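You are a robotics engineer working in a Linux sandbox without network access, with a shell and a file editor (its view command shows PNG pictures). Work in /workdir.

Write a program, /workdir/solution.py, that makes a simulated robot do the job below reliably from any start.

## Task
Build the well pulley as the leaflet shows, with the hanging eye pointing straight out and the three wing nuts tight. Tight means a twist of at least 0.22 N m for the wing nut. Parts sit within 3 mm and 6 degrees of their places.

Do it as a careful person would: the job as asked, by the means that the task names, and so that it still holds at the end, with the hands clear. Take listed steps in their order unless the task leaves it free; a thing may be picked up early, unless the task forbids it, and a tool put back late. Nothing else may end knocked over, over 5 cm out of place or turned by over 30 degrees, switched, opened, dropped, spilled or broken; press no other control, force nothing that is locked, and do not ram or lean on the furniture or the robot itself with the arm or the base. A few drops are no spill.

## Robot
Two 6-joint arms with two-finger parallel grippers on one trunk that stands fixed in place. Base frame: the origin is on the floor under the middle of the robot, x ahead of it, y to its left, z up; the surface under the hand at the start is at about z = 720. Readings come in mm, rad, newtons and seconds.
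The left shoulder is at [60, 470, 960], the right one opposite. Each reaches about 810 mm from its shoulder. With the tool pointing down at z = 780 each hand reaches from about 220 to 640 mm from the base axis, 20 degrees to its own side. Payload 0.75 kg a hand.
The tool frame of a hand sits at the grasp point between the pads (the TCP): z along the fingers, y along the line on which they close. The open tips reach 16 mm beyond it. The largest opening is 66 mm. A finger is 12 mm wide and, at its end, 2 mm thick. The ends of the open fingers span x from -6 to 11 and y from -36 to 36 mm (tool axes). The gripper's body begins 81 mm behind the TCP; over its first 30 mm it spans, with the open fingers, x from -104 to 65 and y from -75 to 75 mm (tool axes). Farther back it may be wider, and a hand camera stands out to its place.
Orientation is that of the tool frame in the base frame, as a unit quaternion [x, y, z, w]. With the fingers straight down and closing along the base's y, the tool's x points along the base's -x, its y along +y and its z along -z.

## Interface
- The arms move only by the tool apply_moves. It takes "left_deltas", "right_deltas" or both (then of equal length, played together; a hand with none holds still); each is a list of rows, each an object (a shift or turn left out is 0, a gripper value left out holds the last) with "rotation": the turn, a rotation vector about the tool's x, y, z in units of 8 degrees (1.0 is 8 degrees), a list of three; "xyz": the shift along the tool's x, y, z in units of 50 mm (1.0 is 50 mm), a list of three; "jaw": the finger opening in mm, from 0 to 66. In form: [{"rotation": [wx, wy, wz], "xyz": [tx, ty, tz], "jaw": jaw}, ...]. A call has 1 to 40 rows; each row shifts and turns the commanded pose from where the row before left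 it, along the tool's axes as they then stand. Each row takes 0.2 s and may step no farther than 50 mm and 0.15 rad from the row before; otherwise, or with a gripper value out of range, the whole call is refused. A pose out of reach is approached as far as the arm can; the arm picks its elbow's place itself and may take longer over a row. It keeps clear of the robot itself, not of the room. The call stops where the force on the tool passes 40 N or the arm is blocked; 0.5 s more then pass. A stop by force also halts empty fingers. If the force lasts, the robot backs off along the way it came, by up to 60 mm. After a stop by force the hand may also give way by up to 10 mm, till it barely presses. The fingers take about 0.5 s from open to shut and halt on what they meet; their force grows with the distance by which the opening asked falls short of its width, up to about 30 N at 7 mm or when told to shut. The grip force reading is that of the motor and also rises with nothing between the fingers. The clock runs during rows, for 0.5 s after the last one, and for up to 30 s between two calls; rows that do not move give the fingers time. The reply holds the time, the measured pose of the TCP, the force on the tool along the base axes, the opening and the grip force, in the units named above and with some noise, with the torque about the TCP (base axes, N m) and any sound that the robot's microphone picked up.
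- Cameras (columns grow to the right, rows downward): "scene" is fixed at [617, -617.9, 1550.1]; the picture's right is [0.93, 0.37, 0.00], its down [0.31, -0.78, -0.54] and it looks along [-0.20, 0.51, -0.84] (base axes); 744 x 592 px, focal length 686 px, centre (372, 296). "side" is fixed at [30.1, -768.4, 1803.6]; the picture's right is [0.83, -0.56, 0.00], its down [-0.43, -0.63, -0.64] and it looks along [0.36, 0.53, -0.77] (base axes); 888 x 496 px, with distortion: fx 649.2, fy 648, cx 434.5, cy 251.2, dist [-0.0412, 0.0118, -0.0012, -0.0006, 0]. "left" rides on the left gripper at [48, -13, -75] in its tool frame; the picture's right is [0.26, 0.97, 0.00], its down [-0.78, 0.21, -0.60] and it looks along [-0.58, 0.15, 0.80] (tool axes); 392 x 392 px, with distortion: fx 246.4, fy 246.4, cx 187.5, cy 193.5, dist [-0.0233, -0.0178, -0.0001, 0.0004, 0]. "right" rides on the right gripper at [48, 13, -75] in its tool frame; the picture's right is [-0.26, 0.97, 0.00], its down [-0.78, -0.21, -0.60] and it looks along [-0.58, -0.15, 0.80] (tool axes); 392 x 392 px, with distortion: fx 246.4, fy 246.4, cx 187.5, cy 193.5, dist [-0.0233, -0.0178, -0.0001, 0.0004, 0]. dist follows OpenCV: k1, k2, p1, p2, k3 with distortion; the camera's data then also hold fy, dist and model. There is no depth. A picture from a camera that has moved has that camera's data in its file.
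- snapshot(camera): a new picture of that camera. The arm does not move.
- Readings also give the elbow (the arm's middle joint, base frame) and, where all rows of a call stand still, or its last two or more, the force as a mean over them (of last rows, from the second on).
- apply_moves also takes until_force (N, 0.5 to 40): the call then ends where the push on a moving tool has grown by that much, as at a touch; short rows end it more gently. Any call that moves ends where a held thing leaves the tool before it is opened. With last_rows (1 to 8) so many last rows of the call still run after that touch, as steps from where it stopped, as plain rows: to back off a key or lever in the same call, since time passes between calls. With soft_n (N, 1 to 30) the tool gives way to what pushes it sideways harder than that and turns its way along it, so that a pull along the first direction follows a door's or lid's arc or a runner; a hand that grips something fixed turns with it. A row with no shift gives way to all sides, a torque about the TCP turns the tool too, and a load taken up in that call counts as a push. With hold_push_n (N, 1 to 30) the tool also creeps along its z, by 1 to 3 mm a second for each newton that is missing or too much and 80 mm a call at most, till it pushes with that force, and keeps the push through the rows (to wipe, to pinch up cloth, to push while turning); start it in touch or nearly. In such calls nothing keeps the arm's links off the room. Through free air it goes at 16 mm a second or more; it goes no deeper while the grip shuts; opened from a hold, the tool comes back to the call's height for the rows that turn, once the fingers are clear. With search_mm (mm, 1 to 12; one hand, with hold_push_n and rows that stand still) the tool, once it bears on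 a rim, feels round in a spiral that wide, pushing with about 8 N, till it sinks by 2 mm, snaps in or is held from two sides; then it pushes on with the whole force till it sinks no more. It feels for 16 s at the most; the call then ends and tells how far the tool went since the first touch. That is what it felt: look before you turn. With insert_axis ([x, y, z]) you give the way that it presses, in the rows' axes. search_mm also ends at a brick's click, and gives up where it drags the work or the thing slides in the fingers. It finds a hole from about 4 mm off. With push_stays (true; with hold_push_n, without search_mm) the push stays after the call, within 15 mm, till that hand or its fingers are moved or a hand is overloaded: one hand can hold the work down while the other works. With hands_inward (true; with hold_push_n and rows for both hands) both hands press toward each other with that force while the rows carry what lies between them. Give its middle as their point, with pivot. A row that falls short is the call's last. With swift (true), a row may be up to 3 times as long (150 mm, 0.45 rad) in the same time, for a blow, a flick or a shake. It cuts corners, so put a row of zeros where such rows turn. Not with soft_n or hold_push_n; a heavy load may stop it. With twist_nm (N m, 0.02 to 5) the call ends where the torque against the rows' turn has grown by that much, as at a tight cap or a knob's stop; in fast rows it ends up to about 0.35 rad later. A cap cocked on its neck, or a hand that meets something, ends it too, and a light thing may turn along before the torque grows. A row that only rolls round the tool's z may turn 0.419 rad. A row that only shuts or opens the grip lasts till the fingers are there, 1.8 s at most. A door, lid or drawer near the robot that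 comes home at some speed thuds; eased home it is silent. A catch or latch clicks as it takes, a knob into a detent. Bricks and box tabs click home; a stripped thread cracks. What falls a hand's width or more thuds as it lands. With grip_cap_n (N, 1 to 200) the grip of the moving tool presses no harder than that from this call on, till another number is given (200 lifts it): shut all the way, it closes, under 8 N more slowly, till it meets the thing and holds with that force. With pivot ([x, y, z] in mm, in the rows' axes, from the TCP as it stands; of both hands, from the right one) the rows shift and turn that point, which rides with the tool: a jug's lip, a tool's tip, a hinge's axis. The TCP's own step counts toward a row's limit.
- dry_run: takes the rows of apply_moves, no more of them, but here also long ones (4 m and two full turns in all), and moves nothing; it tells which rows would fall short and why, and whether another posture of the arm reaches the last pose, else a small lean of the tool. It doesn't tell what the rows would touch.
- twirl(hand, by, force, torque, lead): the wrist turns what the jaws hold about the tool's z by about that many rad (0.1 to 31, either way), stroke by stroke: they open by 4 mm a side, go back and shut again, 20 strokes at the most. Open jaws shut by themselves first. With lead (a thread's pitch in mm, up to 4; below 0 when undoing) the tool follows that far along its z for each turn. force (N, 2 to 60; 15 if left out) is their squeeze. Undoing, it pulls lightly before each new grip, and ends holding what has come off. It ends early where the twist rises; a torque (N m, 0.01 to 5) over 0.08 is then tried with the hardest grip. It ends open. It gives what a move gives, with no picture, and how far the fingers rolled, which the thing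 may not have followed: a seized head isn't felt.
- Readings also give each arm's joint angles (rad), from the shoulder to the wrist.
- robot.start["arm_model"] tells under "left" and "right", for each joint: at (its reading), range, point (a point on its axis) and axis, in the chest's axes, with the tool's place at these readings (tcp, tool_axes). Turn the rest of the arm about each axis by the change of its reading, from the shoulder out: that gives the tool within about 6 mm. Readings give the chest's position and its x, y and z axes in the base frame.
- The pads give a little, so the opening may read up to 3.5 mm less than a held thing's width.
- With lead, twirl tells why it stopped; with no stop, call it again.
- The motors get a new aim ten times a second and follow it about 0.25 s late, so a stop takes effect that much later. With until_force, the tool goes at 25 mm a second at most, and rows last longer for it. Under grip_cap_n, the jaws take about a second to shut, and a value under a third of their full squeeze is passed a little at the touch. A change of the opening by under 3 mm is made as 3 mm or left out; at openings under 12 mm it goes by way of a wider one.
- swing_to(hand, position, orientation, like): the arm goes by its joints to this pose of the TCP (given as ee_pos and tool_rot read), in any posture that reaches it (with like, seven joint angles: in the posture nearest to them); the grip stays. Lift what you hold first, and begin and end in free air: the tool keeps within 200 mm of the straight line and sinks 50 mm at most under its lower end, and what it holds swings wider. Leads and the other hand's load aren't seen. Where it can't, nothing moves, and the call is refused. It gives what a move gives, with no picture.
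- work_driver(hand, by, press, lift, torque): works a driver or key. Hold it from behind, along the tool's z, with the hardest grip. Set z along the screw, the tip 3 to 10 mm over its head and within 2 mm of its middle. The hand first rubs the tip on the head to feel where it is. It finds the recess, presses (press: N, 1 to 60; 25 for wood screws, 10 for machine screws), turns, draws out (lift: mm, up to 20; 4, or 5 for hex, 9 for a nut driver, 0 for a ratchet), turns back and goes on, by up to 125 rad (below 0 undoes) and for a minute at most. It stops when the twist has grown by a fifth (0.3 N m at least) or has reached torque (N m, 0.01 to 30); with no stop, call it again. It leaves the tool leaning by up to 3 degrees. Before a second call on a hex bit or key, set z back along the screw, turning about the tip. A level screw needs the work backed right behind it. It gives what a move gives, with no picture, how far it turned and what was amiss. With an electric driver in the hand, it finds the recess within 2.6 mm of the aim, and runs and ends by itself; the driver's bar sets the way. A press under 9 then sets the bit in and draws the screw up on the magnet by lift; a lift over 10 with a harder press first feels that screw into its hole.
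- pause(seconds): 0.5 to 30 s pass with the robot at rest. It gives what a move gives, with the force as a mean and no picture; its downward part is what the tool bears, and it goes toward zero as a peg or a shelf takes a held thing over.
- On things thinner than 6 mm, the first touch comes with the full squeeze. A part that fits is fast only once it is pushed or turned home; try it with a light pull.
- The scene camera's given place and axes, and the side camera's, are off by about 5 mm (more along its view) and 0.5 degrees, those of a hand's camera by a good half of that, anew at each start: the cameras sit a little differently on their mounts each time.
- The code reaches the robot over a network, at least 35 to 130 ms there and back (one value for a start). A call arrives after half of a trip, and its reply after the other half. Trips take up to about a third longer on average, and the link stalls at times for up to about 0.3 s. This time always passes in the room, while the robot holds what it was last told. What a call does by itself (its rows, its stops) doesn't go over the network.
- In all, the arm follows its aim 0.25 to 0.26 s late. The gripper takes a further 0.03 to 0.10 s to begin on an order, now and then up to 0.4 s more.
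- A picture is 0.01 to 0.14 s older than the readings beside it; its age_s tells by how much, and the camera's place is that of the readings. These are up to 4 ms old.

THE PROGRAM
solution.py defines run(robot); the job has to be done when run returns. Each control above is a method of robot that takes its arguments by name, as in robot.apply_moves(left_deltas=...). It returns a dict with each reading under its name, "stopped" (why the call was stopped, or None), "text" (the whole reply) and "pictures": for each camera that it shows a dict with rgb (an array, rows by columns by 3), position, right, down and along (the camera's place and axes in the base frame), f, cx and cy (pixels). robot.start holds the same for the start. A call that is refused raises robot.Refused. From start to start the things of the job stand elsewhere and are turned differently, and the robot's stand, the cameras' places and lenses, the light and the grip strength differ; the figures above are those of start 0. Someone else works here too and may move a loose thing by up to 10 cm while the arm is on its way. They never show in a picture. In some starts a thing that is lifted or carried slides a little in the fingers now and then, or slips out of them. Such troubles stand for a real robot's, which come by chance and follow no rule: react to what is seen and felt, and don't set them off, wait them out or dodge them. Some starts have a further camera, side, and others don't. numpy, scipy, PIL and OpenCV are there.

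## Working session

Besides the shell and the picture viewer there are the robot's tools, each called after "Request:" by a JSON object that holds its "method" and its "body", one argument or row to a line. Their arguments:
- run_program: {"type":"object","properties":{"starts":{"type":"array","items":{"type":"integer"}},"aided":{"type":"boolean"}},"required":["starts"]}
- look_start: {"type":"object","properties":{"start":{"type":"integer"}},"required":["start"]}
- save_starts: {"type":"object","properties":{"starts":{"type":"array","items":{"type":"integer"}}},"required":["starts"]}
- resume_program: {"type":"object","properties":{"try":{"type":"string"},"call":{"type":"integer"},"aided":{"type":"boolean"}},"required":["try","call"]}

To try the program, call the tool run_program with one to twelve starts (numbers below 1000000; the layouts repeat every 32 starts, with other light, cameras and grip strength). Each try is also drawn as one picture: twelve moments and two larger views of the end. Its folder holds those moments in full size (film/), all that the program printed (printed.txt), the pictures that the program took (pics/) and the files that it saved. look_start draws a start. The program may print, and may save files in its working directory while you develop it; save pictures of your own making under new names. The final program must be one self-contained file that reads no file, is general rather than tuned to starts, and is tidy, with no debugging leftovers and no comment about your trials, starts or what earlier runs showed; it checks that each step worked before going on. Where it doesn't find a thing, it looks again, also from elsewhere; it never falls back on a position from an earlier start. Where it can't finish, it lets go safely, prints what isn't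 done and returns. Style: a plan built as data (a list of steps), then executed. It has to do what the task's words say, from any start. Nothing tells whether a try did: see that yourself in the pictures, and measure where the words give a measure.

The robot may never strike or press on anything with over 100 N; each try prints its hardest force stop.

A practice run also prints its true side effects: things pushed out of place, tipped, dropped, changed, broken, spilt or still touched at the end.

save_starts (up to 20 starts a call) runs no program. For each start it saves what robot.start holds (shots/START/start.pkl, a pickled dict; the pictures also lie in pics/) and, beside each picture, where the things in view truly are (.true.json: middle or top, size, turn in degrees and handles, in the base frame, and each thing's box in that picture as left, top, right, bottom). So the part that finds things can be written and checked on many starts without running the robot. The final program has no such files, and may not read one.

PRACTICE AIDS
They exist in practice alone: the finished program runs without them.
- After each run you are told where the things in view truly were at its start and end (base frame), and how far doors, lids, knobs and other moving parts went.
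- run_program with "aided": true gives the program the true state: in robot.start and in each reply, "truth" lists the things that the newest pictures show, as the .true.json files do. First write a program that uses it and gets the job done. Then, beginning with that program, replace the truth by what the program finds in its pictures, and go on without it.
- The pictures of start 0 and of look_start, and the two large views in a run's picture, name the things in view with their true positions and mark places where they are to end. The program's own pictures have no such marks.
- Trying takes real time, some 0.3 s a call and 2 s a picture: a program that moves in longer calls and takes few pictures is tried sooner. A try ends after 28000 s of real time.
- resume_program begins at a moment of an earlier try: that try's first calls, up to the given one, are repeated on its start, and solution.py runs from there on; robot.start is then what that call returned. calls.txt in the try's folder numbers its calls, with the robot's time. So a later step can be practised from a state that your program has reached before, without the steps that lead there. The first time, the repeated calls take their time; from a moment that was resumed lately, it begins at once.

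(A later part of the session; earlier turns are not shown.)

```bash
cd /workdir; cat src/p9c_plan.py; cat src/p4_motion.py
```

```text
# ------------------------------------------------------------------------------------------------------ the plan

@dataclass(frozen=True)
class Step:
    """One step of the job: its aim, and the builder's methods that reach and check it, with their arguments."""
    aim: str
    methods: tuple
    arguments: tuple = ()

    def do(self, builder):
        for method in self.methods:
            getattr(builder, method)(*self.arguments)


PLAN = [
    Step("find the kit", ("survey",)),
    Step("lay the studded strap on the mat", ("lay_out",)),
    Step("put a washer on the middle stud", ("fit",), (LOW_WASHER,)),
    Step("put the bush on the middle stud", ("fit",), (BUSH,)),
    Step("put the wheel on the bush", ("fit",), (WHEEL,)),
    Step("put the second washer on the middle stud", ("fit",), (HIGH_WASHER,)),
    Step("put the sleeve on one end stud", ("fit",), (SLEEVE,)),
    Step("put the eye on the other end stud", ("fit",), (EYE,)),
    Step("put the drilled strap on the studs", ("fit",), (TOP_STRAP,)),
    Step("bring the drilled strap right down", ("bed_strap",)),
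    Step("point the eye straight out", ("aim_eye",), (1.5,)),
    Step("run a wing nut down over the eye", ("fit", "run_down"), (EYE_NUT,)),
    Step("run a wing nut down over the wheel", ("fit", "run_down"), (WHEEL_NUT,)),
    Step("run a wing nut down over the sleeve", ("fit", "run_down"), (SLEEVE_NUT,)),
    Step("see that the eye still points straight out", ("aim_eye",), (3.5,)),
    Step("tighten the nut over the wheel", ("tighten",), (WHEEL_NUT,)),
    Step("tighten the nut over the eye", ("tighten",), (EYE_NUT,)),
    Step("tighten the nut over the sleeve", ("tighten",), (SLEEVE_NUT,)),
    Step("try the nut over the wheel again", ("tighten",), (WHEEL_NUT,)),
    Step("try the nut over the eye again", ("tighten",), (EYE_NUT,)),
    Step("try the nut over the sleeve again", ("tighten",), (SLEEVE_NUT,)),
    Step("check the pulley", ("check_pulley",)),
]
TRIES = 7


def succeeds(*actions):
    """Runs some actions; says what went wrong, if anything did."""
    try:
        for action in actions:
            action()
    except Exception as trouble:
        print(f"  {trouble}")
        return False
    return True


def carry_out(step, builder):
    for attempt in range(TRIES):
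        if succeeds(*[builder.look_again] * (attempt > 0), lambda: step.do(builder)):
            return True
        if not any(succeeds(builder.recover) for _ in range(3)):
            succeeds(builder.give_up_holds)
    return False


def run(robot):
    builder = Builder(robot)
    left = list(PLAN)
    while left and carry_out(left[0], builder):
        print(f"Done: {left.pop(0).aim}.")
    any(succeeds(builder.withdraw) for _ in range(3))
    if left:
        print("Not done: " + "; ".join(step.aim for step in left) + ".")


# -------------------------------------------------------------------------------------------------------- motion

class Trouble(Exception):
    """A step went wrong; the message says what was seen or felt."""


class Hand(Arm):
    """An arm with its command. Friction leaves each joint short of its aim, so the aim is made to lead it."""

    FRICTION = vec(0.14, 1.1, 0.45, 0.2, 0.2, 0.2) * DEG
    SCATTER = vec(0.03, 0.12, 0.08, 0.08, 0.06, 0.1) * DEG
    STIFFNESS = vec(170, 480, 420, 70, 100, 11.5)     # N m for each rad that a joint is short of its aim
    LEAST_STEP = vec(0.012, 0.05, 0.05, 0.04, 0.035, 0.1) * DEG

    def __init__(self, start, name):
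        super().__init__(start, name)
        self.q = self.inverse(self.read(start))
        self.aim = self.q.copy()
        self.way = np.zeros(6)                              # the direction in which each joint was last sent
        self.drag = np.c_[np.zeros(6), self.FRICTION]       # for each joint: the lead's middle and its half width
        self.drag_cov = np.array([np.diag([(0.3 * DEG + 0.2 * f) ** 2, (0.2 * f) ** 2]) for f in self.FRICTION])
        self.width = self.gripped = start[f"{name}_grip_width"]
        self.sent, self.travel = np.zeros(6, bool), 0.0     # the joints that the last move sent, and its length
        self.grip_force = start[f"{name}_finger_force"]
        self.force = vec(*start[f"{name}_ft_force"])
        self.torque = vec(*start[f"{name}_wrist_torque"])

    @property
    def tool(self):
        return self.true(self.q)

    def lead(self, q, way):
        return self.drag[:, 0] + self.drag[:, 1] * way + vec(0, -0.8 * DEG * self.load(q)[0], 0, 0, 0, 0)

    def learn(self, sent, travel):
        """Learns the leads from where the joints that were sent have come to rest in free air."""
        misses = self.aim - self.q - self.lead(self.q, self.way)
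        for j in np.flatnonzero(sent):
            cov, row = self.drag_cov[j], vec(1, self.way[j])
            cov[0, 0] += self.SCATTER[j] ** 2 * (0.7 + travel / 20)
            gain = cov @ row / (row @ cov @ row + self.SCATTER[j] ** 2)
            self.drag[j] += gain * np.clip(misses[j], -1.5 * DEG, 1.5 * DEG)
            cov -= np.outer(gain, row @ cov)
        self.drag[:, 1] = np.clip(self.drag[:, 1], 0.4 * self.FRICTION, 2 * self.FRICTION)

    def aims_for(self, path):
        """The aims that make the joints follow a path, and which joints it moves."""
        aims, aim, here, sent = [], self.aim, self.q.copy(), np.zeros(6, bool)
        for q in path:
            moves = np.abs(q - here) > self.LEAST_STEP
            self.way[moves] = np.sign(q - here)[moves]
            here[moves] = q[moves]
            aim = np.where(moves, np.clip(q + self.lead(q, self.way), self.LOW - 0.04, self.HIGH + 0.025), aim)
            aims.append(aim)
            sent |= moves
        return aims, sent

    def rows_for(self, aims):
        """The rows that take the command through these aims; a step that is too long for a row is halved."""
        rows, aims = [], list(aims)
        while aims:
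            change, step = np.abs(aims[0] - self.aim), self.forward(self.aim).inv() @ self.forward(aims[0])
            if change.max() > 0.41 or norm(step.p) > 46 or (change[:5].max() > 1e-9 and norm(rotvec(step.R)) > 0.145):
                aims.insert(0, (self.aim + aims[0]) / 2)
            else:
                rows.append({"xyz": (step.p / 50).round(6).tolist(), "rotation": (rotvec(step.R) / (8 * DEG)).round(6).tolist()})
                self.aim = aims.pop(0)
        return rows

    def strained(self, goal, point, harder):
        """The aim that adds a step toward a pose to what the arm strives for, and bears down on a point so many N harder."""
        tool, points, axes = self.chain(self.q)
        levers = np.c_[cross(axes, tool.out(point) - points) / 1000, axes]
        step = self.solve(goal) - self.solve(self.tool)
        before, self.way = self.way, np.where(np.abs(step) > self.LEAST_STEP, np.sign(step), self.way)
        turning_back = self.drag[:, 1] * (self.way - before)
        harder += np.linalg.solve(levers, self.STIFFNESS * turning_back)[2]
        return np.clip(self.aim + step + turning_back - harder * levers[:, 2] / self.STIFFNESS, self.LOW - 0.04, self.HIGH + 0.025)

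    def restart(self):
        """After a call that ended early, the command lies where the tool is."""
        self.aim, self.way = self.q.copy(), np.zeros(6)
        self.unsettle()

    def unsettle(self):
        """Has the leads learnt anew, as when the load has changed."""
        self.drag_cov[:, 0, 0] += (0.5 * self.FRICTION) ** 2

    def correction(self, goal, point, slack):
        """Joints that bring a point of the tool to its place at goal, sparing the stiff joints where they can.

        Slack is the error that matters little: sideways, in height and in angle. The place goes before the angle.
        """
        tool, twists = self.true(self.q, twists=True)
        jacobian = twists[:, :6].copy()
        jacobian[:3] -= skew(tool.R @ point) @ jacobian[3:]
        weights = 1 / np.repeat(slack, (2, 1, 3))
        turn = rotvec(goal.R @ tool.R.T)
        error = np.r_[goal.out(point) - tool.out(point), unit(turn) * min(norm(turn), 4 * DEG)] * weights
        jacobian *= weights[:, None]
        used = np.ones(6, bool)
        for _ in range(6):
            step = np.zeros(6)
            a = jacobian[:, used]
            step[used] = np.linalg.solve(a.T @ a + np.diag((6 * self.FRICTION[used] / DEG) ** 2), a.T @ error)
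            least = self.LEAST_STEP * np.where(step * self.way < 0, vec(1.5, 3, 3, 1.5, 1.5, 2), 1.01)
            barred = np.where(step > 0, self.q + step > self.HIGH, self.q + step < self.LOW)
            short = np.where(used, np.abs(step) / least * ~barred, np.inf)
            if short.min() >= 1:
                break
            used[short.argmin()] = False
        return self.q + step * used


class Rig:
    """The robot with its two hands and what is known of the room."""

    def __init__(self, robot, kinds):
        self.robot = robot
        self.hands = {name: Hand(robot.start, name) for name in ("left", "right")}
        self.left, self.right = self.hands.values()
        self.tracker = Tracker(self.hands, kinds)
        self.reply = robot.start

    def joints(self):
        return {name: hand.q for name, hand in self.hands.items()}

    def where(self, thing):
        return self.tracker.pose_of(thing, self.joints())

    def _note_joints(self, hand, q):
        before, after = hand.forward(hand.q), hand.forward(q)
        hand.q = q
        travel = norm(after.p - before.p) + 100 * norm(rotvec(after.R @ before.R.T))
        self.tracker.arm_moved(hand.name, travel)
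        return travel

    def note(self, reply):
        self.reply = reply
        for name, hand in self.hands.items():
            hand.width, hand.grip_force = reply[f"{name}_grip_width"], reply[f"{name}_finger_force"]
            hand.force, hand.torque = vec(*reply[f"{name}_ft_force"]), vec(*reply[f"{name}_wrist_torque"])
            hand.travel = self._note_joints(hand, hand.inverse(hand.read(reply)))

    def send(self, hand, rows, **options):
        for first in range(0, len(rows), 40):
            try:
                self.note(self.robot.apply_moves(**{f"{hand.name}_deltas": rows[first:first + 40]}, **options))
                why = self.reply["stopped"] or next((why for key, why in self.reply.items() if "out of reach" in key), None)
            except self.robot.Refused as refusal:
                why = refusal
            if why:
                hand.restart()
                # A stop sets the command to the measured pose; else a swing to that pose does.
                if why is not self.reply["stopped"]:
                    with suppress(self.robot.Refused):
                        self.robot.swing_to(hand=hand.name, position=self.reply[f"{hand.name}_ee_pos"],
                                            orientation=self.reply[f"{hand.name}_tool_rot"])
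                raise Trouble(f"the {hand.name} hand did not get there: {why}")

    def follow(self, hand, path, jaw=None, rest=1, free=True):
        """Takes the joints along a path, a row for each of its points. In free air the leads are learnt."""
        aims, hand.sent = hand.aims_for(path)
        rows = hand.rows_for(aims) + [{} for _ in range(rest)]
        if jaw is not None:
            rows[0]["jaw"] = float(jaw)
        self.send(hand, rows)
        if free:
            hand.learn(hand.sent, hand.travel)

    def straight(self, hand, goal, pace=20.0, **options):
        """Takes the tool in a straight line to a true pose, at about pace mm a row."""
        start = hand.tool
        length = norm(goal.p - start.p) + 200 * norm(rotvec(goal.R @ start.R.T))
        self.follow(hand, [hand.solve(start.toward(goal, share)) for share in eased(length / pace)], **options)

    def settle(self, hand, goal, point=Z * 14, within=(0.4, 1.0), tries=8, free=True):
        """Corrects the tool till a point of it is within so many mm of its place, sideways and in height."""
        for attempt in range(tries + 1):
            miss = hand.tool.out(point) - goal.out(point)
            turned = norm(rotvec(goal.R @ hand.tool.R.T))
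            if norm(miss[:2]) < within[0] and abs(miss[2]) < within[1] and turned < 2 * DEG:
                return True
            if attempt < tries:
                self.follow(hand, [hand.correction(goal, point, (within[0] / 2, within[1], 0.8 * DEG))], free=free)
        return False

    def relax(self, hand, back=0.7):
        """Takes the push out of an arm where it stands, and pulls back by a share of what its friction holds."""
        hand.way *= -back
        self.send(hand, hand.rows_for([hand.q + hand.lead(hand.q, hand.way)]))

    def set_jaw(self, hand, width, **options):
        self.send(hand, [{"jaw": float(width)}, {}], **options)

    def view(self, hand):
        picture = self.robot.snapshot(camera=hand.name)["pictures"][hand.name]
        self._note_joints(hand, hand.inverse(camera_pose(picture) @ hand.mount.inv()))
        view = View(hand.name, picture, self.joints(), {name: each.width for name, each in self.hands.items()})
        self.tracker.mask_fingers(view)
        return view

    def look(self, hand, things=None):
        view = self.view(hand)
        self.tracker.update([view], things)
        return view


def eased(steps):
    """Shares of a way, from the first step to 1, with shorter steps at both ends."""
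    if steps < 2.5:
        return np.linspace(0, 1, int(steps) + 2)[1:]
    t = np.linspace(0, 1, int(steps * 1.3) + 3)[1:]
    return 0.4 * t + 0.6 * t * t * (3 - 2 * t)
```

```bash
cd /workdir; cat src/p5_planning.py; cat src/p2_arm.py
```

```text
# ------------------------------------------------------------------------------------------------------ planning

PAD = vec(3, 0, 11)     # the point of the tool at which things are held
TIP = vec(3, 0, 16)     # and that with which the shut fingers press
SPARE = 13.0            # how much wider than a thing the fingers are opened
SPINS = stack([flat(Z * 0, a) for a in np.arange(24) * 15 * DEG])


class Room:
    """What a hand has to keep clear of: the table and some (shape, pose) pairs; and poses that have served it ill."""

    def __init__(self, pairs, shunned=()):
        self.pairs, self.shunned = pairs, shunned
        self.cloud = np.vstack([Z * 0] + [pose.out(shape.cloud) for shape, pose in pairs])

    CELL, CORNER, CELLS = 2.0, vec(150, -850), (400, 850)

    def _cells(self, points):
        cells = np.rint((points[..., :2] - self.CORNER) / self.CELL).astype(int)
        return tuple(np.clip(cells[..., i], 0, self.CELLS[i] - 1) for i in (0, 1))

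    @cached_property
    def relief(self):
        """The height of the room over a grid on the table."""
        relief = np.full(self.CELLS, TABLE)
        for shape, pose in self.pairs:
            for solid, planes in zip(shape.solids, shape.planes_by_solid):
                window = tuple(slice(cells.min(), cells.max() + 1) for cells in self._cells(pose.out(solid)))
                places = np.moveaxis(np.mgrid[window], 0, -1) * self.CELL + self.CORNER - pose.p[:2]
                normals = planes[:, :3] @ pose.R.T
                upward = normals[:, 2] > 0
                limits = -(places @ normals[:, :2].T + planes[:, 3]) / (normals[:, 2] + np.where(upward, 1e-6, -1e-6))
                top, bottom = limits[..., upward].min(-1), limits[..., ~upward].max(-1)
                relief[window] = np.maximum(relief[window], np.where(top > bottom, top + pose.p[2], 0))
        return relief

    def height(self, points):
        return self.relief[self._cells(points)]

    def misgivings(self, tools):
        return sum(1.5 * np.exp(-((tools.p - pose.p) ** 2).sum(1) / 400 - ((tools.R - pose.R) ** 2).sum((1, 2)) / 0.3)
                   for pose in self.shunned)

    def rough_costs(self, hand, tools, grip, rise):
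        """The costs of many poses of a hand that may stay a little higher; infinite also well inside the relief."""
        misgivings, tools = self.misgivings(tools), tools.shifted(Z * rise)
        costs = pose_costs(hand, tools) + misgivings
        some = np.flatnonzero(np.isfinite(costs))
        fingers = [shape.cloud[::9] + Y * side * grip.openings[1] / 2 for side, shape in FINGERS.items()]
        for probes, least in ((np.vstack(fingers), -4), (BODY.cloud[::4], 3)):
            points = probes @ tools.R[some].transpose(0, 2, 1) + tools.p[some, None]
            fits = (points[..., 2] - self.height(points)).min(1, initial=np.inf) > least
            costs[some[~fits]], some = np.inf, some[fits]
        return costs

    def gap(self, shape, pose, far=30.0):
        """The least distance of a shape from the room, up to far."""
        points, centre = pose.out(shape.cloud), pose.out(shape.centre)
        gap = min(far, points[:, 2].min() - TABLE)
        for other, where in self.pairs:
            near = norm(points - where.out(other.centre), axis=1) < other.radius + gap
            if near.any():
                gap = min(gap, other.distance(where.into(points[near])).min())
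        near = (((self.cloud - centre) ** 2).sum(1) < (shape.radius + gap) ** 2) & (self.cloud[:, 2] > points[:, 2].min() - gap)
        return min(gap, shape.distance(pose.into(self.cloud[near])).min()) if near.any() else gap

    def finger_gap(self, tool, *openings, far=8.0):
        return min(self.gap(shape, tool.shifted(tool.R[:, 1] * side * opening / 2), far)
                   for side, shape in FINGERS.items() for opening in openings)

    def crowding(self, tool, openings):
        """How little room the hand has at a pose: zero for plenty, infinite where it would touch."""
        body = self.gap(BODY, tool, 20)
        if body < 3.5 or self.finger_gap(tool.shifted(Z * 1.5), *openings) < 1:
            return np.inf
        return (20 - body) / 16 + (6 - self.finger_gap(tool.shifted(Z * 5), *openings, far=6)) / 4


@dataclass
class Grip:
    """A way to hold a thing: the tool's pose in the thing's axes, and the width between the fingers."""
    tool: Pose
    width: float
    cost: float = 0.0
    leeway: float = 3.0     # how much higher it still holds

    @property
    def openings(self):
        return self.width, min(self.width + SPARE, 66)


def grips_at(kind, height, width, reach, azimuths=(0,), cost=0.0, leeway=3.0):
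    """Grips across a thing's axis, swung about the closing line by up to reach degrees from straight above."""
    own = Room([(SHAPES[kind], flat(Z * 1000))])
    turns = [hand_axes((azimuth + 90) * DEG, swing_by * DEG) for azimuth in azimuths for swing_by in range(-reach, reach + 1, 6)]
    grips = [Grip(Pose(Z * height - R @ PAD, R), width, cost, leeway) for R in turns]
    return [grip for grip in grips if own.finger_gap(grip.tool.shifted(Z * 1000), width + 4, far=1) > 0.3]


def grips_by_ends(length, azimuths=(0,), sides=(1,), cost=1.0):
    """Grips along a thing's axis."""
    turns = [rot(Z * azimuth * DEG) @ np.array([side * X, side * Z, -Y]).T for azimuth in azimuths for side in sides]
    return [Grip(Pose(Z * length / 2 - R @ PAD, R), length, cost) for R in turns]


def likes(kind):
    """The motions that leave a thing of this kind looking as it did."""
    flip = Pose(Z * SHAPES[kind].corners[:, 2].max(), rot(X * np.pi))
    spins = SPINS[::{"eye": 24, "studded strap": 24, "nut": 12, "drilled strap": 12, "wheel": 6}.get(kind, 1)]
    if kind in ("nut", "studded strap"):
        return spins
    flipped = flip @ spins
    return Pose(np.vstack([spins.p, flipped.p]), np.vstack([spins.R, flipped.R]))


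ROUND_ABOUT = range(0, 360, 30)
GRIPS = {
    "studded strap": grips_at("studded strap", 38, 8, 42, ROUND_ABOUT),
    "drilled strap": grips_at("drilled strap", 2.5, 44, 48, (90,)),
    "washer": grips_at("washer", 2.5, 28, 48),
    "bush": grips_at("bush", 19.5, 16, 90) + grips_by_ends(27),
    "sleeve": grips_at("sleeve", 27, 16, 90) + grips_at("sleeve", 17.5, 16, 90, cost=1.0) + grips_by_ends(35),
    "wheel": grips_at("wheel", 23, 30, 42, range(0, 90, 15)),
    "eye": grips_at("eye", 28.5, 21, 60, ROUND_ABOUT),
    "nut": (grips_at("nut", 14, 39, 180, leeway=4.5) + grips_at("nut", 10, 39, 150, cost=2.0)
            + grips_at("nut", 7, 15, 48, (90,), cost=1.5) + grips_by_ends(9.5, range(-24, 25, 12), (1, -1), 2.0)),
}


@dataclass
class Reach:
    """A pose of a thing that a hand can serve: which one of those offered, how far above it, and the cost."""
    cost: float
    index: int
    rise: float


def cheapest(costs, judge, limit=np.inf, patience=25):
    """The best of some candidates with these least costs; judge(index) gives the further cost and the rise."""
    best = None
    for index in np.argsort(costs)[:patience]:
        if not costs[index] < limit:
            break
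        further, rise = judge(index)
        if costs[index] + further < limit:
            best = Reach(costs[index] + further, index, rise)
            limit = best.cost - 0.05
    return best


def pose_costs(hand, tools):
    """The cost of each pose, as far as the arm alone tells it; the closing line should lie level."""
    lean = np.abs(tools.R[:, 2, 1])
    return (np.maximum(hand.strain(tools), hand.strain(tools.shifted(Z * 25)))
            + np.where((lean < 0.65) & (tools.axis[:, 2] < -0.45), (lean / 0.3) ** 2, np.inf))


def least_tilts(hand, points):
    """How far the fingers have to point away from the shoulder for their tips to reach each point."""
    tilts, length = np.arange(0, 61, 1) * DEG, hand.palm + 16
    offsets = (points - hand.shoulder)[..., None, :]
    wrists = np.hypot(norm(offsets[..., :2], axis=-1) - length * np.sin(tilts), offsets[..., 2] + length * np.cos(tilts))
    reach = np.abs(hand.upper + hand.fore * np.exp(1j * np.maximum(0.66 - 0.55 * tilts, 0.46)))
    return tilts[np.minimum((np.minimum.accumulate(wrists - reach, -1) > 0).sum(-1), len(tilts) - 1)]


def upright_tool(hand, place, yaw, point, roll):
    """The most upright pose with a point of the tool at a place and its x along yaw or against it.

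    Of the two, it is the one at which the wrist is nearer to a roll.
    """
    lean = rot(cross(level(heading(place - hand.shoulder)), Z) * least_tilts(hand, place))
    tools = [Pose(place - R @ point, R) for R in (lean @ hand_axes(yaw), lean @ hand_axes(yaw + np.pi))]
    return min(tools, key=lambda tool: abs(hand.solve(tool)[5] - roll))


def plan_taking(hand, room, grip, poses, limit=np.inf):
    """At which of a thing's like poses a grip takes it best. Close over a surface, the fingers stay a little higher."""
    tools = poses @ grip.tool

    def judge(index):
        rise = np.clip(0.3 - room.finger_gap(tools[index], *grip.openings, far=1), 0, grip.leeway)
        return rise / 4 + room.crowding(tools[index].shifted(Z * rise), grip.openings), rise

    return cheapest(room.rough_costs(hand, tools, grip, 2), judge, limit)


@dataclass
class Goals:
    """Poses in which a thing may be left, with their costs, and how far above them it may be let go."""
    poses: Pose
    costs: np.ndarray
    fall: float = 0.0


def plan_leaving(hand, room, grip, goals, limit=np.inf):
    """In which of the goals a grip leaves a thing best, and how far above it the fingers have to open."""
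    tools = goals.poses @ grip.tool

    def judge(index):
        rises = np.r_[0:min(goals.fall, 5):1.5, 6:goals.fall:4, goals.fall]
        best = room.crowding(tools[index].shifted(Z * goals.fall), grip.openings) + goals.fall / 20, goals.fall
        for rise in rises[:-1]:
            tool = tools[index].shifted(Z * rise)
            if np.isfinite(best[0]) and rise / 20 < best[0] and np.isfinite(hand.strain(tool)):
                best = min(best, (room.crowding(tool, grip.openings) + rise / 20, rise))
        return best

    return cheapest(room.rough_costs(hand, tools, grip, goals.fall) + goals.costs, judge, limit)


@dataclass
class Transfer:
    """How a hand can take a thing to one of some goals; its grip holds for the thing's pose as it is tracked."""
    cost: float
    hand: Hand
    like: Pose
    grip: Grip
    rise: float


def plan_transfer(hands, room, kind, pose, goals, limit):
    """The best way to take a thing from a pose to a goal with one grip, or None."""
    alike = likes(kind)
    poses = pose @ alike
    options = [(grip.cost + pose_costs(hand, poses @ grip.tool).min(), hand, grip) for hand in hands for grip in GRIPS[kind]]
    best = None
    for least, hand, grip in sorted(options, key=lambda option: option[0]):
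        if least >= limit:
            break
        least_leave = (pose_costs(hand, goals.poses.shifted(Z * goals.fall) @ grip.tool) + goals.costs).min(initial=np.inf)
        take = least + least_leave < limit and plan_taking(hand, room, grip, poses, limit - grip.cost - least_leave)
        leave = take and plan_leaving(hand, room, grip, goals, limit - grip.cost - take.cost)
        if leave:
            best = Transfer(grip.cost + take.cost + leave.cost, hand, alike[take.index], grip, take.rise)
            limit = best.cost - 0.05
    return best


def onward_costs(hands, room, kind, poses, goals):
    """For many poses of a thing that lies on its side, about what it costs at least to take it on from there to some goals."""
    alike, costs = likes(kind), np.full(len(poses.p), np.inf)
    alike = alike[np.abs(alike.R[:, 0, 0]) > 0.99]
    for hand in hands:
        for grip in GRIPS[kind]:
            leave = grip.cost + (room.rough_costs(hand, goals.poses @ grip.tool, grip, goals.fall) + goals.costs).min(initial=np.inf)
            for like in alike if np.isfinite(leave) else ():
                some = np.flatnonzero(costs > leave)
                costs[some] = np.minimum(costs[some], leave + room.rough_costs(hand, poses[some] @ like @ grip.tool, grip, 2))
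    return costs


def free_spots(room, grounds, radius):
    """Points with level, free ground about them, on some grounds that are given by a top corner and a pose."""
    around = np.array([Z * 0] + [level(a) * r for r in np.arange(radius + 6, 0, -4) for a in np.arange(0, 6.28, 4 / r)])
    under = np.array([level(a) * 17 for a in np.arange(8) * np.pi / 4])
    spots = []
    for (x, y, z), pose in grounds:
        for spot in pose.out(np.array([(a, b, z) for a in np.arange(20 - x, x, 20) for b in np.arange(20 - y, y, 20)])):
            if room.height(spot + around).max() < spot[2] + 1.5 and room.height(spot + under).min() > spot[2] - 1.5:
                spots.append(spot)
    return np.array(spots).reshape(-1, 3)


def goals_at(spots, kind, tilts):
    """The poses of a thing on spots, turned any way and tilted about its x; tilts maps degrees to costs."""
    shape = SHAPES[kind]
    R = np.vstack([SPINS.R @ rot(X * tilt * DEG) for tilt in tilts])
    offsets = -R @ shape.centre - np.outer((R[:, 2] @ (shape.corners - shape.centre).T).min(1), Z)
    poses = Pose((spots[:, None] + offsets).reshape(-1, 3), np.tile(R, (len(spots), 1, 1)))
    return Goals(poses, np.tile(np.repeat(vec(*tilts.values()), len(SPINS.p)), len(spots)), 1.5)


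OUTLOOKS = np.array([hand_axes(yaw * DEG, tilt * DEG) for yaw in range(0, 360, 20) for tilt in (-30, -15, 0, 15)])


def plan_look(hands, room, point, distance, sights):
    """A hand and a pose from which it sees a point, as far as can be from some earlier lines of sight."""
    def option(hand):
        sight = OUTLOOKS @ hand.mount.R @ unit(vec(0, -0.2, 1))
        tools = Pose(point - sight * distance - OUTLOOKS @ hand.mount.p, OUTLOOKS)
        alike = sum(np.exp(-((sight - earlier) ** 2).sum(1) / 0.25) for earlier in sights)
        effort = np.abs((hand.inverse(tools) - hand.q) * vec(1, 1, 1, 0.3, 0.3, 0.15)).max(1)

        def judge(index):
            eye, tool = point - sight[index] * distance, tools[index]
            blocked = sum(shape.hides(pose.into(point[None]), pose.into(eye), 4)[0] for shape, pose in room.pairs)
            cramped = room.gap(BODY, tool) < 20 or room.finger_gap(tool, 66, far=20) < 15
            return np.inf if cramped else 3.0 * blocked, 0

        reach = cheapest(hand.strain(tools) + room.misgivings(tools) + 3 * alike + 0.5 * effort, judge, patience=60)
        return (reach.cost, hand, tools[reach.index], sight[reach.index]) if reach else (np.inf, None, None, None)

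    return min(map(option, hands), key=lambda found: found[0])[1:]


def plan_way(hand, room, goal, load=None, clearance=22, pace=26):
    """A path of the joints to goal that arches over the room. The load is the held (shape, pose in the tool)."""
    def gap(q):
        tool = hand.true(q)
        gaps = [room.gap(BODY, tool), room.finger_gap(tool, hand.width, far=30)]
        return min(gaps + [room.gap(load[0], tool @ load[1])] if load else gaps)

    def path(arch, shares):
        height = np.clip(np.minimum(shares, 1 - shares) / 0.25, 0, 1) * (arch > 0)
        along = shares if arch == 0 else np.clip((shares - 0.1) / 0.8, 0, 1)
        return hand.q + np.outer(along, goal - hand.q) - np.outer(np.sin(height * np.pi / 2), vec(0, arch, 0, 0, 0, 0))

    length = np.abs((goal - hand.q) * vec(550, 550, 450, 220, 220, 190)).max()
    ends, best = (gap(hand.q), gap(goal)), None
    for arch in (0, 0.03, 0.07, 0.15, 0.25, 0.4, 0.6):
        steps = (length + 1100 * arch) / pace
        shares = np.linspace(0, 1, int(steps * 1.3) + 3)[1:-1]
        from_ends = steps * pace / 3 * np.c_[shares, 1 - shares]
        needed = np.minimum(clearance, (np.array(ends) - 2 + from_ends / 2).min(1))
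        lack = max(need - gap(q) for need, q in zip(needed, path(arch, shares)))
        if best is None or lack < best[0] - 2:
            best = lack, path(arch, eased(steps))
        if lack <= 0:
            break
    if best[0] > 16:
        raise Trouble(f"the {hand.name} hand finds no free way")
    return best[1]


# ------------------------------------------------------------------------------------------------------ the arms

DOWN = np.diag([-1.0, 1.0, -1.0])


def hand_axes(yaw, tilt=0.0, lean=0.0):
    """Fingers down with the camera looking along yaw; tilt lifts the tips that way, lean lifts them to the left."""
    return rot(Z * yaw) @ rot(-Y * tilt) @ rot(X * lean) @ DOWN


def finger_solids(side):
    """One finger of the shut gripper in tool axes."""
    blade = [(-1.5, 0, 16), (8, 0, 16), (-1.5, 2, 16), (8, 2, 16), (-17, 0, -52), (22, 0, -52),
             (-17, 22, -52), (22, 22, -52)]
    root = box((42, 34, 38), (3, 17, -62))
    return [np.array(blade, float) * (1, side, 1), root * (1, side, 1)]


FINGERS = {side: Shape(finger_solids(side)) for side in (-1, 1)}
BODY = Shape([box((56, 150, 32), (0, 0, -96)), box((50, 70, 45), (40, 0, -103)), box((90, 56, 55), (-60, 0, -122)),
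              rod((0, 0, -110), (0, 0, -235), 42)], step=8)


class Arm:
    """The geometry of one arm. Joints: waist, shoulder, elbow, forearm roll, wrist pitch, wrist roll."""

    LOW = vec(-2.6, -0.9, 0.26, -2.9, 0.25, -2.98)
    HIGH = vec(2.6, 1.39, 2.7, 2.9, 2.12, 2.98)
    # How far each error of the arm is expected to lie from zero.
    SPREAD = np.r_[vec(1.5, 0.6, 0.7, 3.8, 1.8, 3.0) * DEG,      # joint offsets
                   vec(0.3, 0.3, 0.3) * DEG,                      # sag of shoulder, elbow and wrist
                   5.0, 2.0, 1.0, vec(0.15, 0.15) * DEG,          # place and lean of the base
                   1.0, 1.0,                                      # lengths of the links
                   vec(0.4, 0.4, 0.4), vec(0.1, 0.1, 0.1) * DEG,  # what is left, which changes as the arm moves
                   vec(2, 2, 2), vec(0.3, 0.3, 0.3) * DEG]        # the camera on its mount
    REST, MOUNT = slice(16, 22), slice(22, 28)

    def __init__(self, start, name):
        model = start["arm_model"][name]
        points = np.array(model["point"])
        self.name = name
        self.shoulder = vec(*start["chest position"]) + points[1] @ np.array(start["chest axes"])
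        self.upper, self.fore = norm(points[3] - points[1]), norm(points[5] - points[3])
        self.palm = norm(model["tcp"] - points[5])
        self.mount = self.read(start).inv() @ camera_pose(start["pictures"][name])
        self.errors = np.zeros(len(self.SPREAD))

    def read(self, reply):
        return Pose(vec(*reply[f"{self.name}_ee_pos"]), quaternion_matrix(reply[f"{self.name}_tool_rot"]))

    def chain(self, q):
        """The tool's pose, and a point on and the direction of each joint's axis."""
        waist = rot(Z * q[0])
        upper, fore = waist @ rot(Y * q[1]), waist @ rot(Y * (q[1] + q[2]))
        pitched = fore @ rot(Z * q[3]) @ rot(Y * q[4])
        elbow = self.shoulder + self.upper * upper[:, 2]
        wrist = elbow + self.fore * fore[:, 2]
        tool = Pose(wrist + self.palm * pitched[:, 2], pitched @ rot(Z * q[5]))
        return (tool, np.array([self.shoulder, self.shoulder, elbow, wrist, wrist, wrist]),
                np.array([Z, waist[:, 1], waist[:, 1], fore[:, 2], pitched[:, 1], pitched[:, 2]]))

    def forward(self, q):
        return self.chain(q)[0]

    def inverse(self, tool):
        """The joints that the readings would show at this pose; out of reach, the elbow comes out straight."""
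        x, y, z = np.moveaxis(tool.p - self.palm * tool.axis - self.shoulder, -1, 0)
        cosine = (x * x + y * y + z * z - self.upper ** 2 - self.fore ** 2) / (2 * self.upper * self.fore)
        waist, elbow = np.arctan2(y, x), np.arccos(np.clip(cosine, -1, 1))
        shoulder = (np.arctan2(np.hypot(x, y), z)
                    - np.arctan2(self.fore * np.sin(elbow), self.upper + self.fore * np.cos(elbow)))
        side = np.stack([-np.sin(waist), np.cos(waist), 0 * x], -1)
        fore = np.sin(shoulder + elbow)[..., None] * cross(side, Z) + np.cos(shoulder + elbow)[..., None] * Z
        W = np.stack([cross(side, fore), side, fore], -2) @ tool.R
        return np.stack([waist, shoulder, elbow, np.arctan2(W[..., 1, 2], W[..., 0, 2]),
                         np.arccos(np.clip(W[..., 2, 2], -1, 1)), np.arctan2(W[..., 2, 1], -W[..., 2, 0])], -1)

    @staticmethod
    def load(q):
        """Gravity's torque on shoulder, elbow and wrist, as shares of the greatest."""
        wrist = np.sin(q[1] + q[2]) * np.cos(q[4]) + np.cos(q[1] + q[2]) * np.sin(q[4]) * np.cos(q[3])
        elbow = 0.8 * np.sin(q[1] + q[2]) + 0.2 * wrist
        return vec(0.6 * np.sin(q[1]) + 0.4 * elbow, elbow, wrist)

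    def offsets(self, q):
        offsets = self.errors[:6].copy()
        offsets[[1, 2, 4]] += self.errors[6:9] * self.load(q)
        return offsets

    def true(self, q, twists=False):
        """Where the tool truly is at these readings; with twists, also how that changes with each error."""
        tool, points, axes = self.chain(q + self.offsets(q))
        joints = np.vstack([cross(axes, tool.p - points).T, axes.T])
        small = np.zeros((6, 13))
        small[:3, :3] = np.eye(3)
        small[:, 3:5] = np.vstack([-skew(tool.p - self.shoulder), np.eye(3)])[:, :2]
        small[:3, 5], small[:3, 6] = unit(points[2] - points[1]), axes[3]
        small[:, 7:] = np.eye(6)
        tool = tool.nudged(small @ self.errors[9:22])
        return (tool, np.hstack([joints, joints[:, [1, 2, 4]] * self.load(q), small])) if twists else tool

    def true_mount(self):
        return self.mount.nudged(self.errors[self.MOUNT])

    def solve(self, tool):
        """The readings at which the tool truly has this pose."""
        aim = tool
        for _ in range(3):
            q = self.inverse(aim)
            q = q - self.offsets(q)
            aim = tool @ self.true(q).inv() @ aim if q[2] > 0.1 else aim
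        return q

    def reaches(self, q):
        return bool(np.all(q >= self.LOW) and np.all(q <= self.HIGH))

    def strain(self, tools):
        """How awkward each pose of a stack is for the arm; infinite where it has no room left to correct itself."""
        q = self.inverse(tools) - self.errors[:6]
        spare = np.minimum((q - self.LOW) / vec(0.05, 0.05, 0.13, 0.3, 0.07, 0.12),
                           (self.HIGH - q) / vec(0.05, 0.03, 0.1, 0.3, 0.1, 0.12)).min(-1)
        over = np.maximum(0, np.stack([1.5 * (0.7 - q[..., 2]), 2.5 * (0.55 - q[..., 4]), 2 * (q[..., 4] - 1.8),
                                       0.6 * (np.abs(q[..., 3]) - 1.3), 0.3 * (np.abs(q[..., 5]) - 1.6), 12 * (1 - spare)]))
        tilts = np.arccos(np.clip(-tools.axis[..., 2], -1, 1))
        return np.where(spare > 0.25, (tilts / (45 * DEG)) ** 2 + over.sum(0), np.inf)
```

```bash
cd /workdir; cat src/p9a_building.py
```

```text
# ------------------------------------------------------------------------------------------------------ building

@dataclass(frozen=True)
class Seat:
    """Where a part belongs, in the studded strap's axes: along it, and over its foot."""
    kind: str
    along: float
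    height: float

    def pose(self, height=None, yaw=0.0):
        return flat((self.along, 0, self.height if height is None else height), yaw)

    @property
    def reached(self):
        """The height to which the part slips by itself; a nut stops where its thread bears."""
        return STUD_TOP - 4 if self.kind == "nut" else self.height


LOW_WASHER, BUSH, WHEEL, HIGH_WASHER = Seat("washer", 0, 4), Seat("bush", 0, 8), Seat("wheel", 0, 8), Seat("washer", 0, 35)
SLEEVE, EYE, TOP_STRAP = Seat("sleeve", -PITCH, 4), Seat("eye", PITCH, 4), Seat("drilled strap", 0, 39)
NUTS = EYE_NUT, WHEEL_NUT, SLEEVE_NUT = [Seat("nut", along, 43) for along in (PITCH, 0, -PITCH)]
SLANTS = {"nut": (12, 24, 30), "bush": (8,), "sleeve": (8,)}     # degrees from which a part that can lie rights itself
SEATED = vec(0.4, 0.4, 0.4, 0.01, 0.01, 0.03)     # the doubt about a part on a stud
HOPS = [level(2.4 * i) * radius for i, radius in enumerate((0, 0, 0.7, 0.7, 0.7, 1.3, 1.3, 1.3, 1.3, 2, 2, 2, 2))]


def stands(thing):
    return (thing.pose.axis[2] if thing.kind == "nut" else abs(thing.pose.axis[2])) > 0.8


class Stacker(Handler):
    """Puts the parts on the studs."""

    def __init__(self, robot):
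        super().__init__(robot)
        self.seated = {}

    def stud(self, seat, height=STUD_TOP):
        return self.base.pose.out(seat.pose(height).p)

    # The studded strap

    def building_costs(self, poses):
        """How awkward it is to build with the studded strap at each of some poses; infinite where it has no room."""
        studs = np.array([seat.pose(STUD_TOP).p for seat in NUTS]) @ poses.R.transpose(0, 2, 1) + poses.p[:, None]
        left, right = (least_tilts(hand, studs) / DEG for hand in self.hands.values())
        pulley = np.vstack([self.base.shape.cloud[::5]] + [seat.pose().out(SHAPES[seat.kind].cloud[::5]) for seat in (WHEEL, EYE)])
        points = pulley @ poses.R.transpose(0, 2, 1) + poses.p[:, None]
        free = np.all([(points[..., 2] - self.room(self.base).height(points + level(a) * 8)).min(1) > -1.5
                       for a in np.arange(4) * np.pi / 2], 0)
        turned = np.abs(np.arctan2(poses.R[:, 0, 0], -poses.R[:, 1, 0])) / DEG
        # The right hand brings the small parts; the left one has to bring the large ones to the middle.
        bringing = 0.3 * right.max(1) + 0.2 * left[:, 1] + 2 * np.maximum(left[:, 1] - 30, 0)
        return np.where(free, np.minimum(left, right).max(1) + bringing + 0.1 * turned, np.inf)

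    def lay_out(self):
        """Sees that the studded strap lies flat on the mat, where both hands reach its studs."""
        places = [flat((x, y, 5), turn * DEG) for x in range(-48, 49, 8) for y in range(-58, 11, 17) for turn in range(-18, 19, 6)]
        places = stack([place for place in places if np.all(np.abs(place.out(np.outer((-PITCH, PITCH), X))[:, :2]) < (125, 60))])
        for _ in range(3):
            self.locate(self.base)
            poses = self.mat.pose @ places
            costs = self.building_costs(poses)
            if self.on_mat(self.base.pose) and self.building_costs(self.base.pose[None])[0] <= costs.min() + 8:
                return
            goals = Goals(poses, (costs - costs.min()) / 4, 1.5)
            plan = self.plan(self.base, goals)
            if plan is None:
                raise Trouble("no grip takes the studded strap to the mat")
            self.take(self.base, plan, 12)
            self.set_down(plan.hand, self.base, goals, 12)
        raise Trouble("the studded strap does not stay where it is laid")

    # Bringing a part to its stud

    def seat_goals(self, seat):
        spins = {"eye": SPINS[:1], "drilled strap": SPINS[::12]}.get(seat.kind, SPINS)
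        fall = {"washer": 8, "bush": 32, "sleeve": 34, "nut": 0}.get(seat.kind, 3)
        poses = self.base.pose @ seat.pose(seat.reached) @ spins
        return Goals(poses, np.zeros(len(spins.p)), fall)

    def rearrange(self, thing, seat, lying):
        """Moves a part to a free place from which it is easier to fit, upright if one grip can do that well.

        False if no grip moves it.
        """
        hands, spots = self.hands.values(), self.spots_for(thing)
        reach = np.min([least_tilts(hand, spots) ** 2 + (least_tilts(hand, self.stud(seat)) / 0.7) ** 4 for hand in hands], 0)
        # A part that is let go at a slant rights itself.
        slants = {0: 0} | {sign * tilt: tilt / 20 for tilt in SLANTS.get(thing.kind, ()) for sign in (1, -1)}
        upright = goals_at(spots, thing.kind, slants)
        upright.costs += np.repeat(2 * reach, len(slants) * len(SPINS.p))
        goals, plan = upright, self.plan(thing, upright, 16.0)
        if lying and (plan is None or plan.cost > 5):
            turned = goals_at(spots, thing.kind, {117: 2.0, 88: 2.5} if thing.kind == "nut" else {90: 2.0})
            turned.costs += onward_costs(hands, self.room(thing), thing.kind, turned.poses, upright)
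            better = self.plan(thing, turned, plan.cost if plan else 22.0)
            goals, plan = (turned, better) if better else (goals, plan)
        if plan:
            self.take(thing, plan)
            self.set_down(plan.hand, thing, goals)
        return plan is not None

    def choose(self, seat):
        """The loose part to fit next. One that is close to the pulley may be in the way, and comes first."""
        def rank(thing):
            place, tilt, near = (thing.lost_at, np.pi, 90) if thing.pose is None else (thing.pose.p, thing.pose.tilt, 45)
            in_the_way = self.base.shape.distance(self.base.pose.into(place[None]))[0] < near
            return thing.tries + (-2.5 if in_the_way else tilt / 4)

        thing = min((thing for thing in self.all(seat.kind) if thing.holder is None), key=rank)
        thing.tries += 1
        return thing

    def fetch(self, thing, seat):
        """Takes a loose part so that it can go on to its stud; returns the hand."""
        for moves in range(4):
            lying = thing.kind in SLANTS and not stands(thing)
            plan = self.plan(thing, self.seat_goals(seat), 2.5 + moves if lying else 7 + 5 * moves)
            if plan or moves == 3 or not self.rearrange(thing, seat, lying):
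                break
            self.locate(thing)
        plan = plan or self.plan(thing, self.seat_goals(seat), 16.0)
        if plan is None:
            self.nudge(thing)
            raise Trouble(f"no grip takes the {thing.kind} to its stud")
        self.take(thing, plan)
        return plan.hand

    def put_on(self, hand, thing, seat):
        """Lowers a held part over its stud, and lets it go at its seat or as near to it as the hand can come."""
        leave = plan_leaving(hand, self.room(), self.held_grip(hand, thing), self.seat_goals(seat))
        if leave is None:
            raise Trouble(f"the hand cannot bring the {thing.kind} to its stud as it holds it")

        def tool(height):
            goal = self.seat_goals(seat).poses[leave.index]
            return Pose(self.stud(seat, height), goal.R) @ thing.pose.inv()

        def foot():
            return self.base.pose.into(self.where(thing).p) - X * seat.along

        def watch():
            view = self.check_hold(hand, thing)
            if self.support(self.base) < 0.33 and self.refit([view], self.base, np.outer((2, 5), SHOVE)) < 0.4:
                raise Trouble("the studded strap is not where it was seen")

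        def enter(gate, hops):
            for aside in hops:
                watch()
                self.settle(hand, tool(gate + 2.5).shifted(aside), thing.pose.p, (0.55, 1.2), 7)
                short = self.lower(hand, tool(gate - 6).shifted(aside), thing.pose.p, 2.5, slack)
                watch()
                if foot()[2] < gate - 2.4 and norm(foot()[:2]) < 4:
                    return True
                if short > 3 and seat is not TOP_STRAP and norm(foot()[:2]) < 4:
                    self.tracker.touch(thing, self.base, self.joints(), gate - 0.2)
                self.rise(hand, 3.5 + max(gate + 2.5 - foot()[2], 2))
            return False

        def slide(height):
            """Lowers the part along the stud, which guides it; the hand turns no more."""
            self.lower(hand, hand.tool.shifted(self.stud(seat, height) - self.where(thing).p), thing.pose.p, 3.5, slack)

        slack = (0.25, 1.0, (0.3 if seat is TOP_STRAP else 0.8) * DEG)
        self.travel(hand, tool(STUD_TOP + 22))
        watch()
        self.straight(hand, tool(STUD_TOP + 8), 6)
        if not enter(STUD_TOP, HOPS):
            raise Trouble(f"the {thing.kind} does not go on to its stud")
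        if seat is WHEEL:
            slide(HIGH_WASHER.height + 5)
            enter(HIGH_WASHER.height, HOPS[1:5])
        # A part that has swivelled in the fingers would jam on the stud, but slides down once it is let go.
        if seat.kind != "nut" and (self.where(thing).tilt < 7 * DEG or thing.shape.radius > 30):
            slide(seat.height + leave.rise)
        height = foot()[2]
        if seat is TOP_STRAP:
            self.shake(hand)
        self.let_go(hand, thing)
        self.expect_on(thing, seat)
        self.rise(hand, STUD_TOP + 28 - height)

    def shake(self, hand):
        """Shakes the drilled strap between loose fingers, so that it drops off the shoulders under the threads."""
        star = np.repeat([sign * level(angle)[:2] for angle in vec(0, 90, 45, 135) * DEG for sign in (1, -1)] + [(0, 0)], 3, 0)
        self.relax(hand, 0)
        self.set_jaw(hand, 48)
        self.send(hand, hand.rows_for([hand.aim + vec(0.65 * u, 0, 0, 0, 1.5 * v, 0) * DEG for u, v in star]))
        self.tracker.doubt(self.base, 2 * SHOVE)

    def expect_on(self, thing, seat):
        self.tracker.put(thing, seat.pose(seat.reached, (self.base.pose.inv() @ self.where(thing)).yaw), SEATED, self.base)
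        self.seated[seat] = thing

    # Checking and correcting what is on the studs

    def look_again(self):
        """Makes sure where the studded strap is, with what is on it."""
        if self.base.pose is not None:
            views = self.look_at([self.base.pose.p + Z * 25] * 2, 210, self.base)
            if self.refit(views, self.base, np.outer((2, 6, 12), SHOVE), 0.7) > 0.5:
                return
        if WHEEL in self.seated:
            self.find_by_wheel()
        elif self.mat.pose is not None:
            self.locate(self.base)

    def find_by_wheel(self):
        """Finds the studded strap under the wheel, and how it is turned about that."""
        last = self.base.pose
        views = self.look_over(last.p, self.base)
        wheel = self.search(views, last.p - 130, last.p + 130, 1.5, self.base).sightings("wheel", 3, [5 + WHEEL.height])[0]
        place = np.r_[wheel.pose.out(SHAPES["wheel"].centre)[:2], last.p[2]]
        scenes = [(view, [(SHAPES["wheel"], wheel.pose)]) for view in views]
        pose = max((flat(place, last.yaw + turn * DEG) for turn in range(-70, 71, 2)),
                   key=lambda each: edge_share(scenes, self.base.shape, each))
        self.tracker.put(self.base, pose, (1, 1, 1, 0.01, 0.01, 0.02), seen_by=views[-1])
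        if self.refit(views[-2:], self.base, np.outer((1, 4), SHOVE), 0.7) < 0.5:
            self.base.pose = last
            raise Trouble("the pulley is nowhere to be seen")

    def measure(self, seat, hand=None):
        """Finds how high on its stud a part is and how it is turned, in a picture from a hand or in two new ones.

        False if the pictures do not show it there.
        """
        def evidence(height, yaw):
            return edge_share(scenes, thing.shape, self.base.pose @ seat.pose(height, yaw))

        thing = self.seated[seat]
        self.tracker.doubt(self.base, 1.5 * SHOVE)
        point = self.where(thing).out(thing.shape.centre)
        views = [self.look(hand, self.others(thing))] if hand else self.look_at([point] * 2, 130 + thing.shape.radius, thing)
        scenes = [(view, self.tracker.hiders(view, thing)) for view in views]
        height = expected = float(np.clip(thing.pose.p[2], seat.height, seat.reached))
        covered = TOP_STRAP in self.seated and seat.height < TOP_STRAP.height
        heights = [seat.height] if covered else [expected, *np.arange(seat.height, STUD_TOP + 1.5)]
        yaw, turns = thing.pose.yaw, {"eye": range(-90, 91, 2), "wheel": range(-45, 45, 4), "nut": range(-90, 90, 5)}.get(seat.kind)
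        for _ in range(2 if turns else 1):
            yaw += DEG * max(turns or [0], key=lambda turn: evidence(height, yaw + turn * DEG) * (1 + 0.2 / (1 + (turn / 12) ** 2)))
            height = max(heights, key=lambda each: evidence(each, yaw) * (1.25 if each == expected else 1))
        self.tracker.put(thing, seat.pose(height, yaw), SEATED, self.base)
        self.tracker.update(views, [thing])
        return thing.support > 0.36

    def press_home(self, seat):
        """Presses a part down its stud with the fingertips."""
        thing, hand = self.seated[seat], self.nearer_hand(self.stud(seat))
        length = thing.shape.corners[:, 2].max()
        top = max(thing.pose.p[2] + length, STUD_TOP) + 12
        tool = upright_tool(hand, self.stud(seat, top), self.base.pose.yaw, TIP, 0)
        self.travel(hand, tool, 22 if seat is WHEEL else 11)
        self.look(hand)
        for aside in HOPS[1:5]:
            goal = Pose(self.stud(seat, seat.height + length - 1) + aside - tool.R @ TIP, tool.R)
            if self.lower(hand, goal, Z * 16, 3.0) < 2.5:
                break
        self.rise(hand, top + 15 - seat.height - length)

    def foot_on_stud(self, thing, seat):
        """The height of the foot of a part that has been found on its stud; None if it is elsewhere."""
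        half = thing.shape.corners[:, 2].max() / 2
        x, y, z = self.base.pose.into(thing.pose.out(Z * half))
        return z - half if stands(thing) and np.hypot(x - seat.along, y) < 3 and z - half < STUD_TOP - 2 else None

    def bring(self, thing, seat):
        """Takes a part to its stud and lets it go there; returns the hand."""
        hand = self.fetch(thing, seat)
        try:
            self.put_on(hand, thing, seat)
        except Trouble:
            # A part that has slipped right over its stud is first looked for there.
            if not self.still_holds(hand) and norm((self.where(thing).p - self.stud(seat))[:2]) < 5:
                self.tracker.put(thing, self.base.pose @ seat.pose(seat.reached), ASTRAY)
            raise
        return hand

    def fit(self, seat):
        """Puts a part on its stud, and sees that it has gone down to its seat."""
        hand, highest = None, seat.reached + 2.2
        if seat not in self.seated:
            thing = self.choose(seat)
            self.locate(thing)
            foot = self.foot_on_stud(thing, seat)
            if foot is None:
                hand = self.bring(thing, seat)
            else:
                self.expect_on(thing, seat)
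                if foot < highest:
                    return
        thing = self.seated[seat]
        if hand and self.measure(seat, hand) and thing.pose.p[2] < highest:
            return
        for _ in range(3):
            if not self.measure(seat):
                break
            if thing.pose.p[2] < highest:
                return
            self.press_home(seat)
        del self.seated[seat]
        self.tracker.put(thing, self.where(thing), ASTRAY)
        raise Trouble(f"the {thing.kind} is not seen on its seat")

    def bed_strap(self):
        """Sees that both ends of the drilled strap have come right down, and shakes it again till they have."""
        strap = self.seated[TOP_STRAP]
        for shakes in range(4):
            views = self.look_at([self.stud(TOP_STRAP, 40)] * 2, 180, strap)
            self.tracker.doubt(strap, (0.7, 0.7, 1.5, 0.01, 0.012, 0.01))
            self.tracker.update(views)
            if strap.pose.out(np.outer((-PITCH, PITCH), X))[:, 2].max() < TOP_STRAP.height + 1.5 + 0.25 * shakes:
                return
            hand = self.nearer_hand(self.stud(TOP_STRAP))
            self.reach_for(hand, strap, lambda: upright_tool(hand, self.stud(TOP_STRAP, 42), self.base.pose.yaw, PAD, 0), 60, 20)
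            self.shake(hand)
            self.set_jaw(hand, 60)
            self.rise(hand, 45)
        raise Trouble("the drilled strap stays on the shoulders of the studs")

    def aim_eye(self, within):
        """Turns the eye straight out to within some degrees, by closing the fingers on its ring where that should be."""
        eye = self.seated[EYE]
        for pinches in range(12):
            if not self.measure(EYE):
                raise Trouble("the eye is not seen on its seat")
            if abs(eye.pose.yaw) < min(within + 1.2 * pinches, 4.5) * DEG:
                return
            yaw = eye.pose.yaw - np.clip(eye.pose.yaw, -9 * DEG, 9 * DEG)
            hand = self.nearer_hand(self.stud(EYE))

            def tool():
                ring = self.base.pose @ EYE.pose(yaw=yaw)
                return upright_tool(hand, ring.out(vec(EYE_REACH, 0, 17.5)), ring.yaw, PAD, 0)

            self.reach_for(hand, eye, tool, 66, 30)
            self.set_jaw(hand, 41)
            self.set_jaw(hand, 60)
            self.rise(hand, 50)
            eye.pose = EYE.pose(eye.pose.p[2], yaw)
        raise Trouble("the eye does not stay straight")
```

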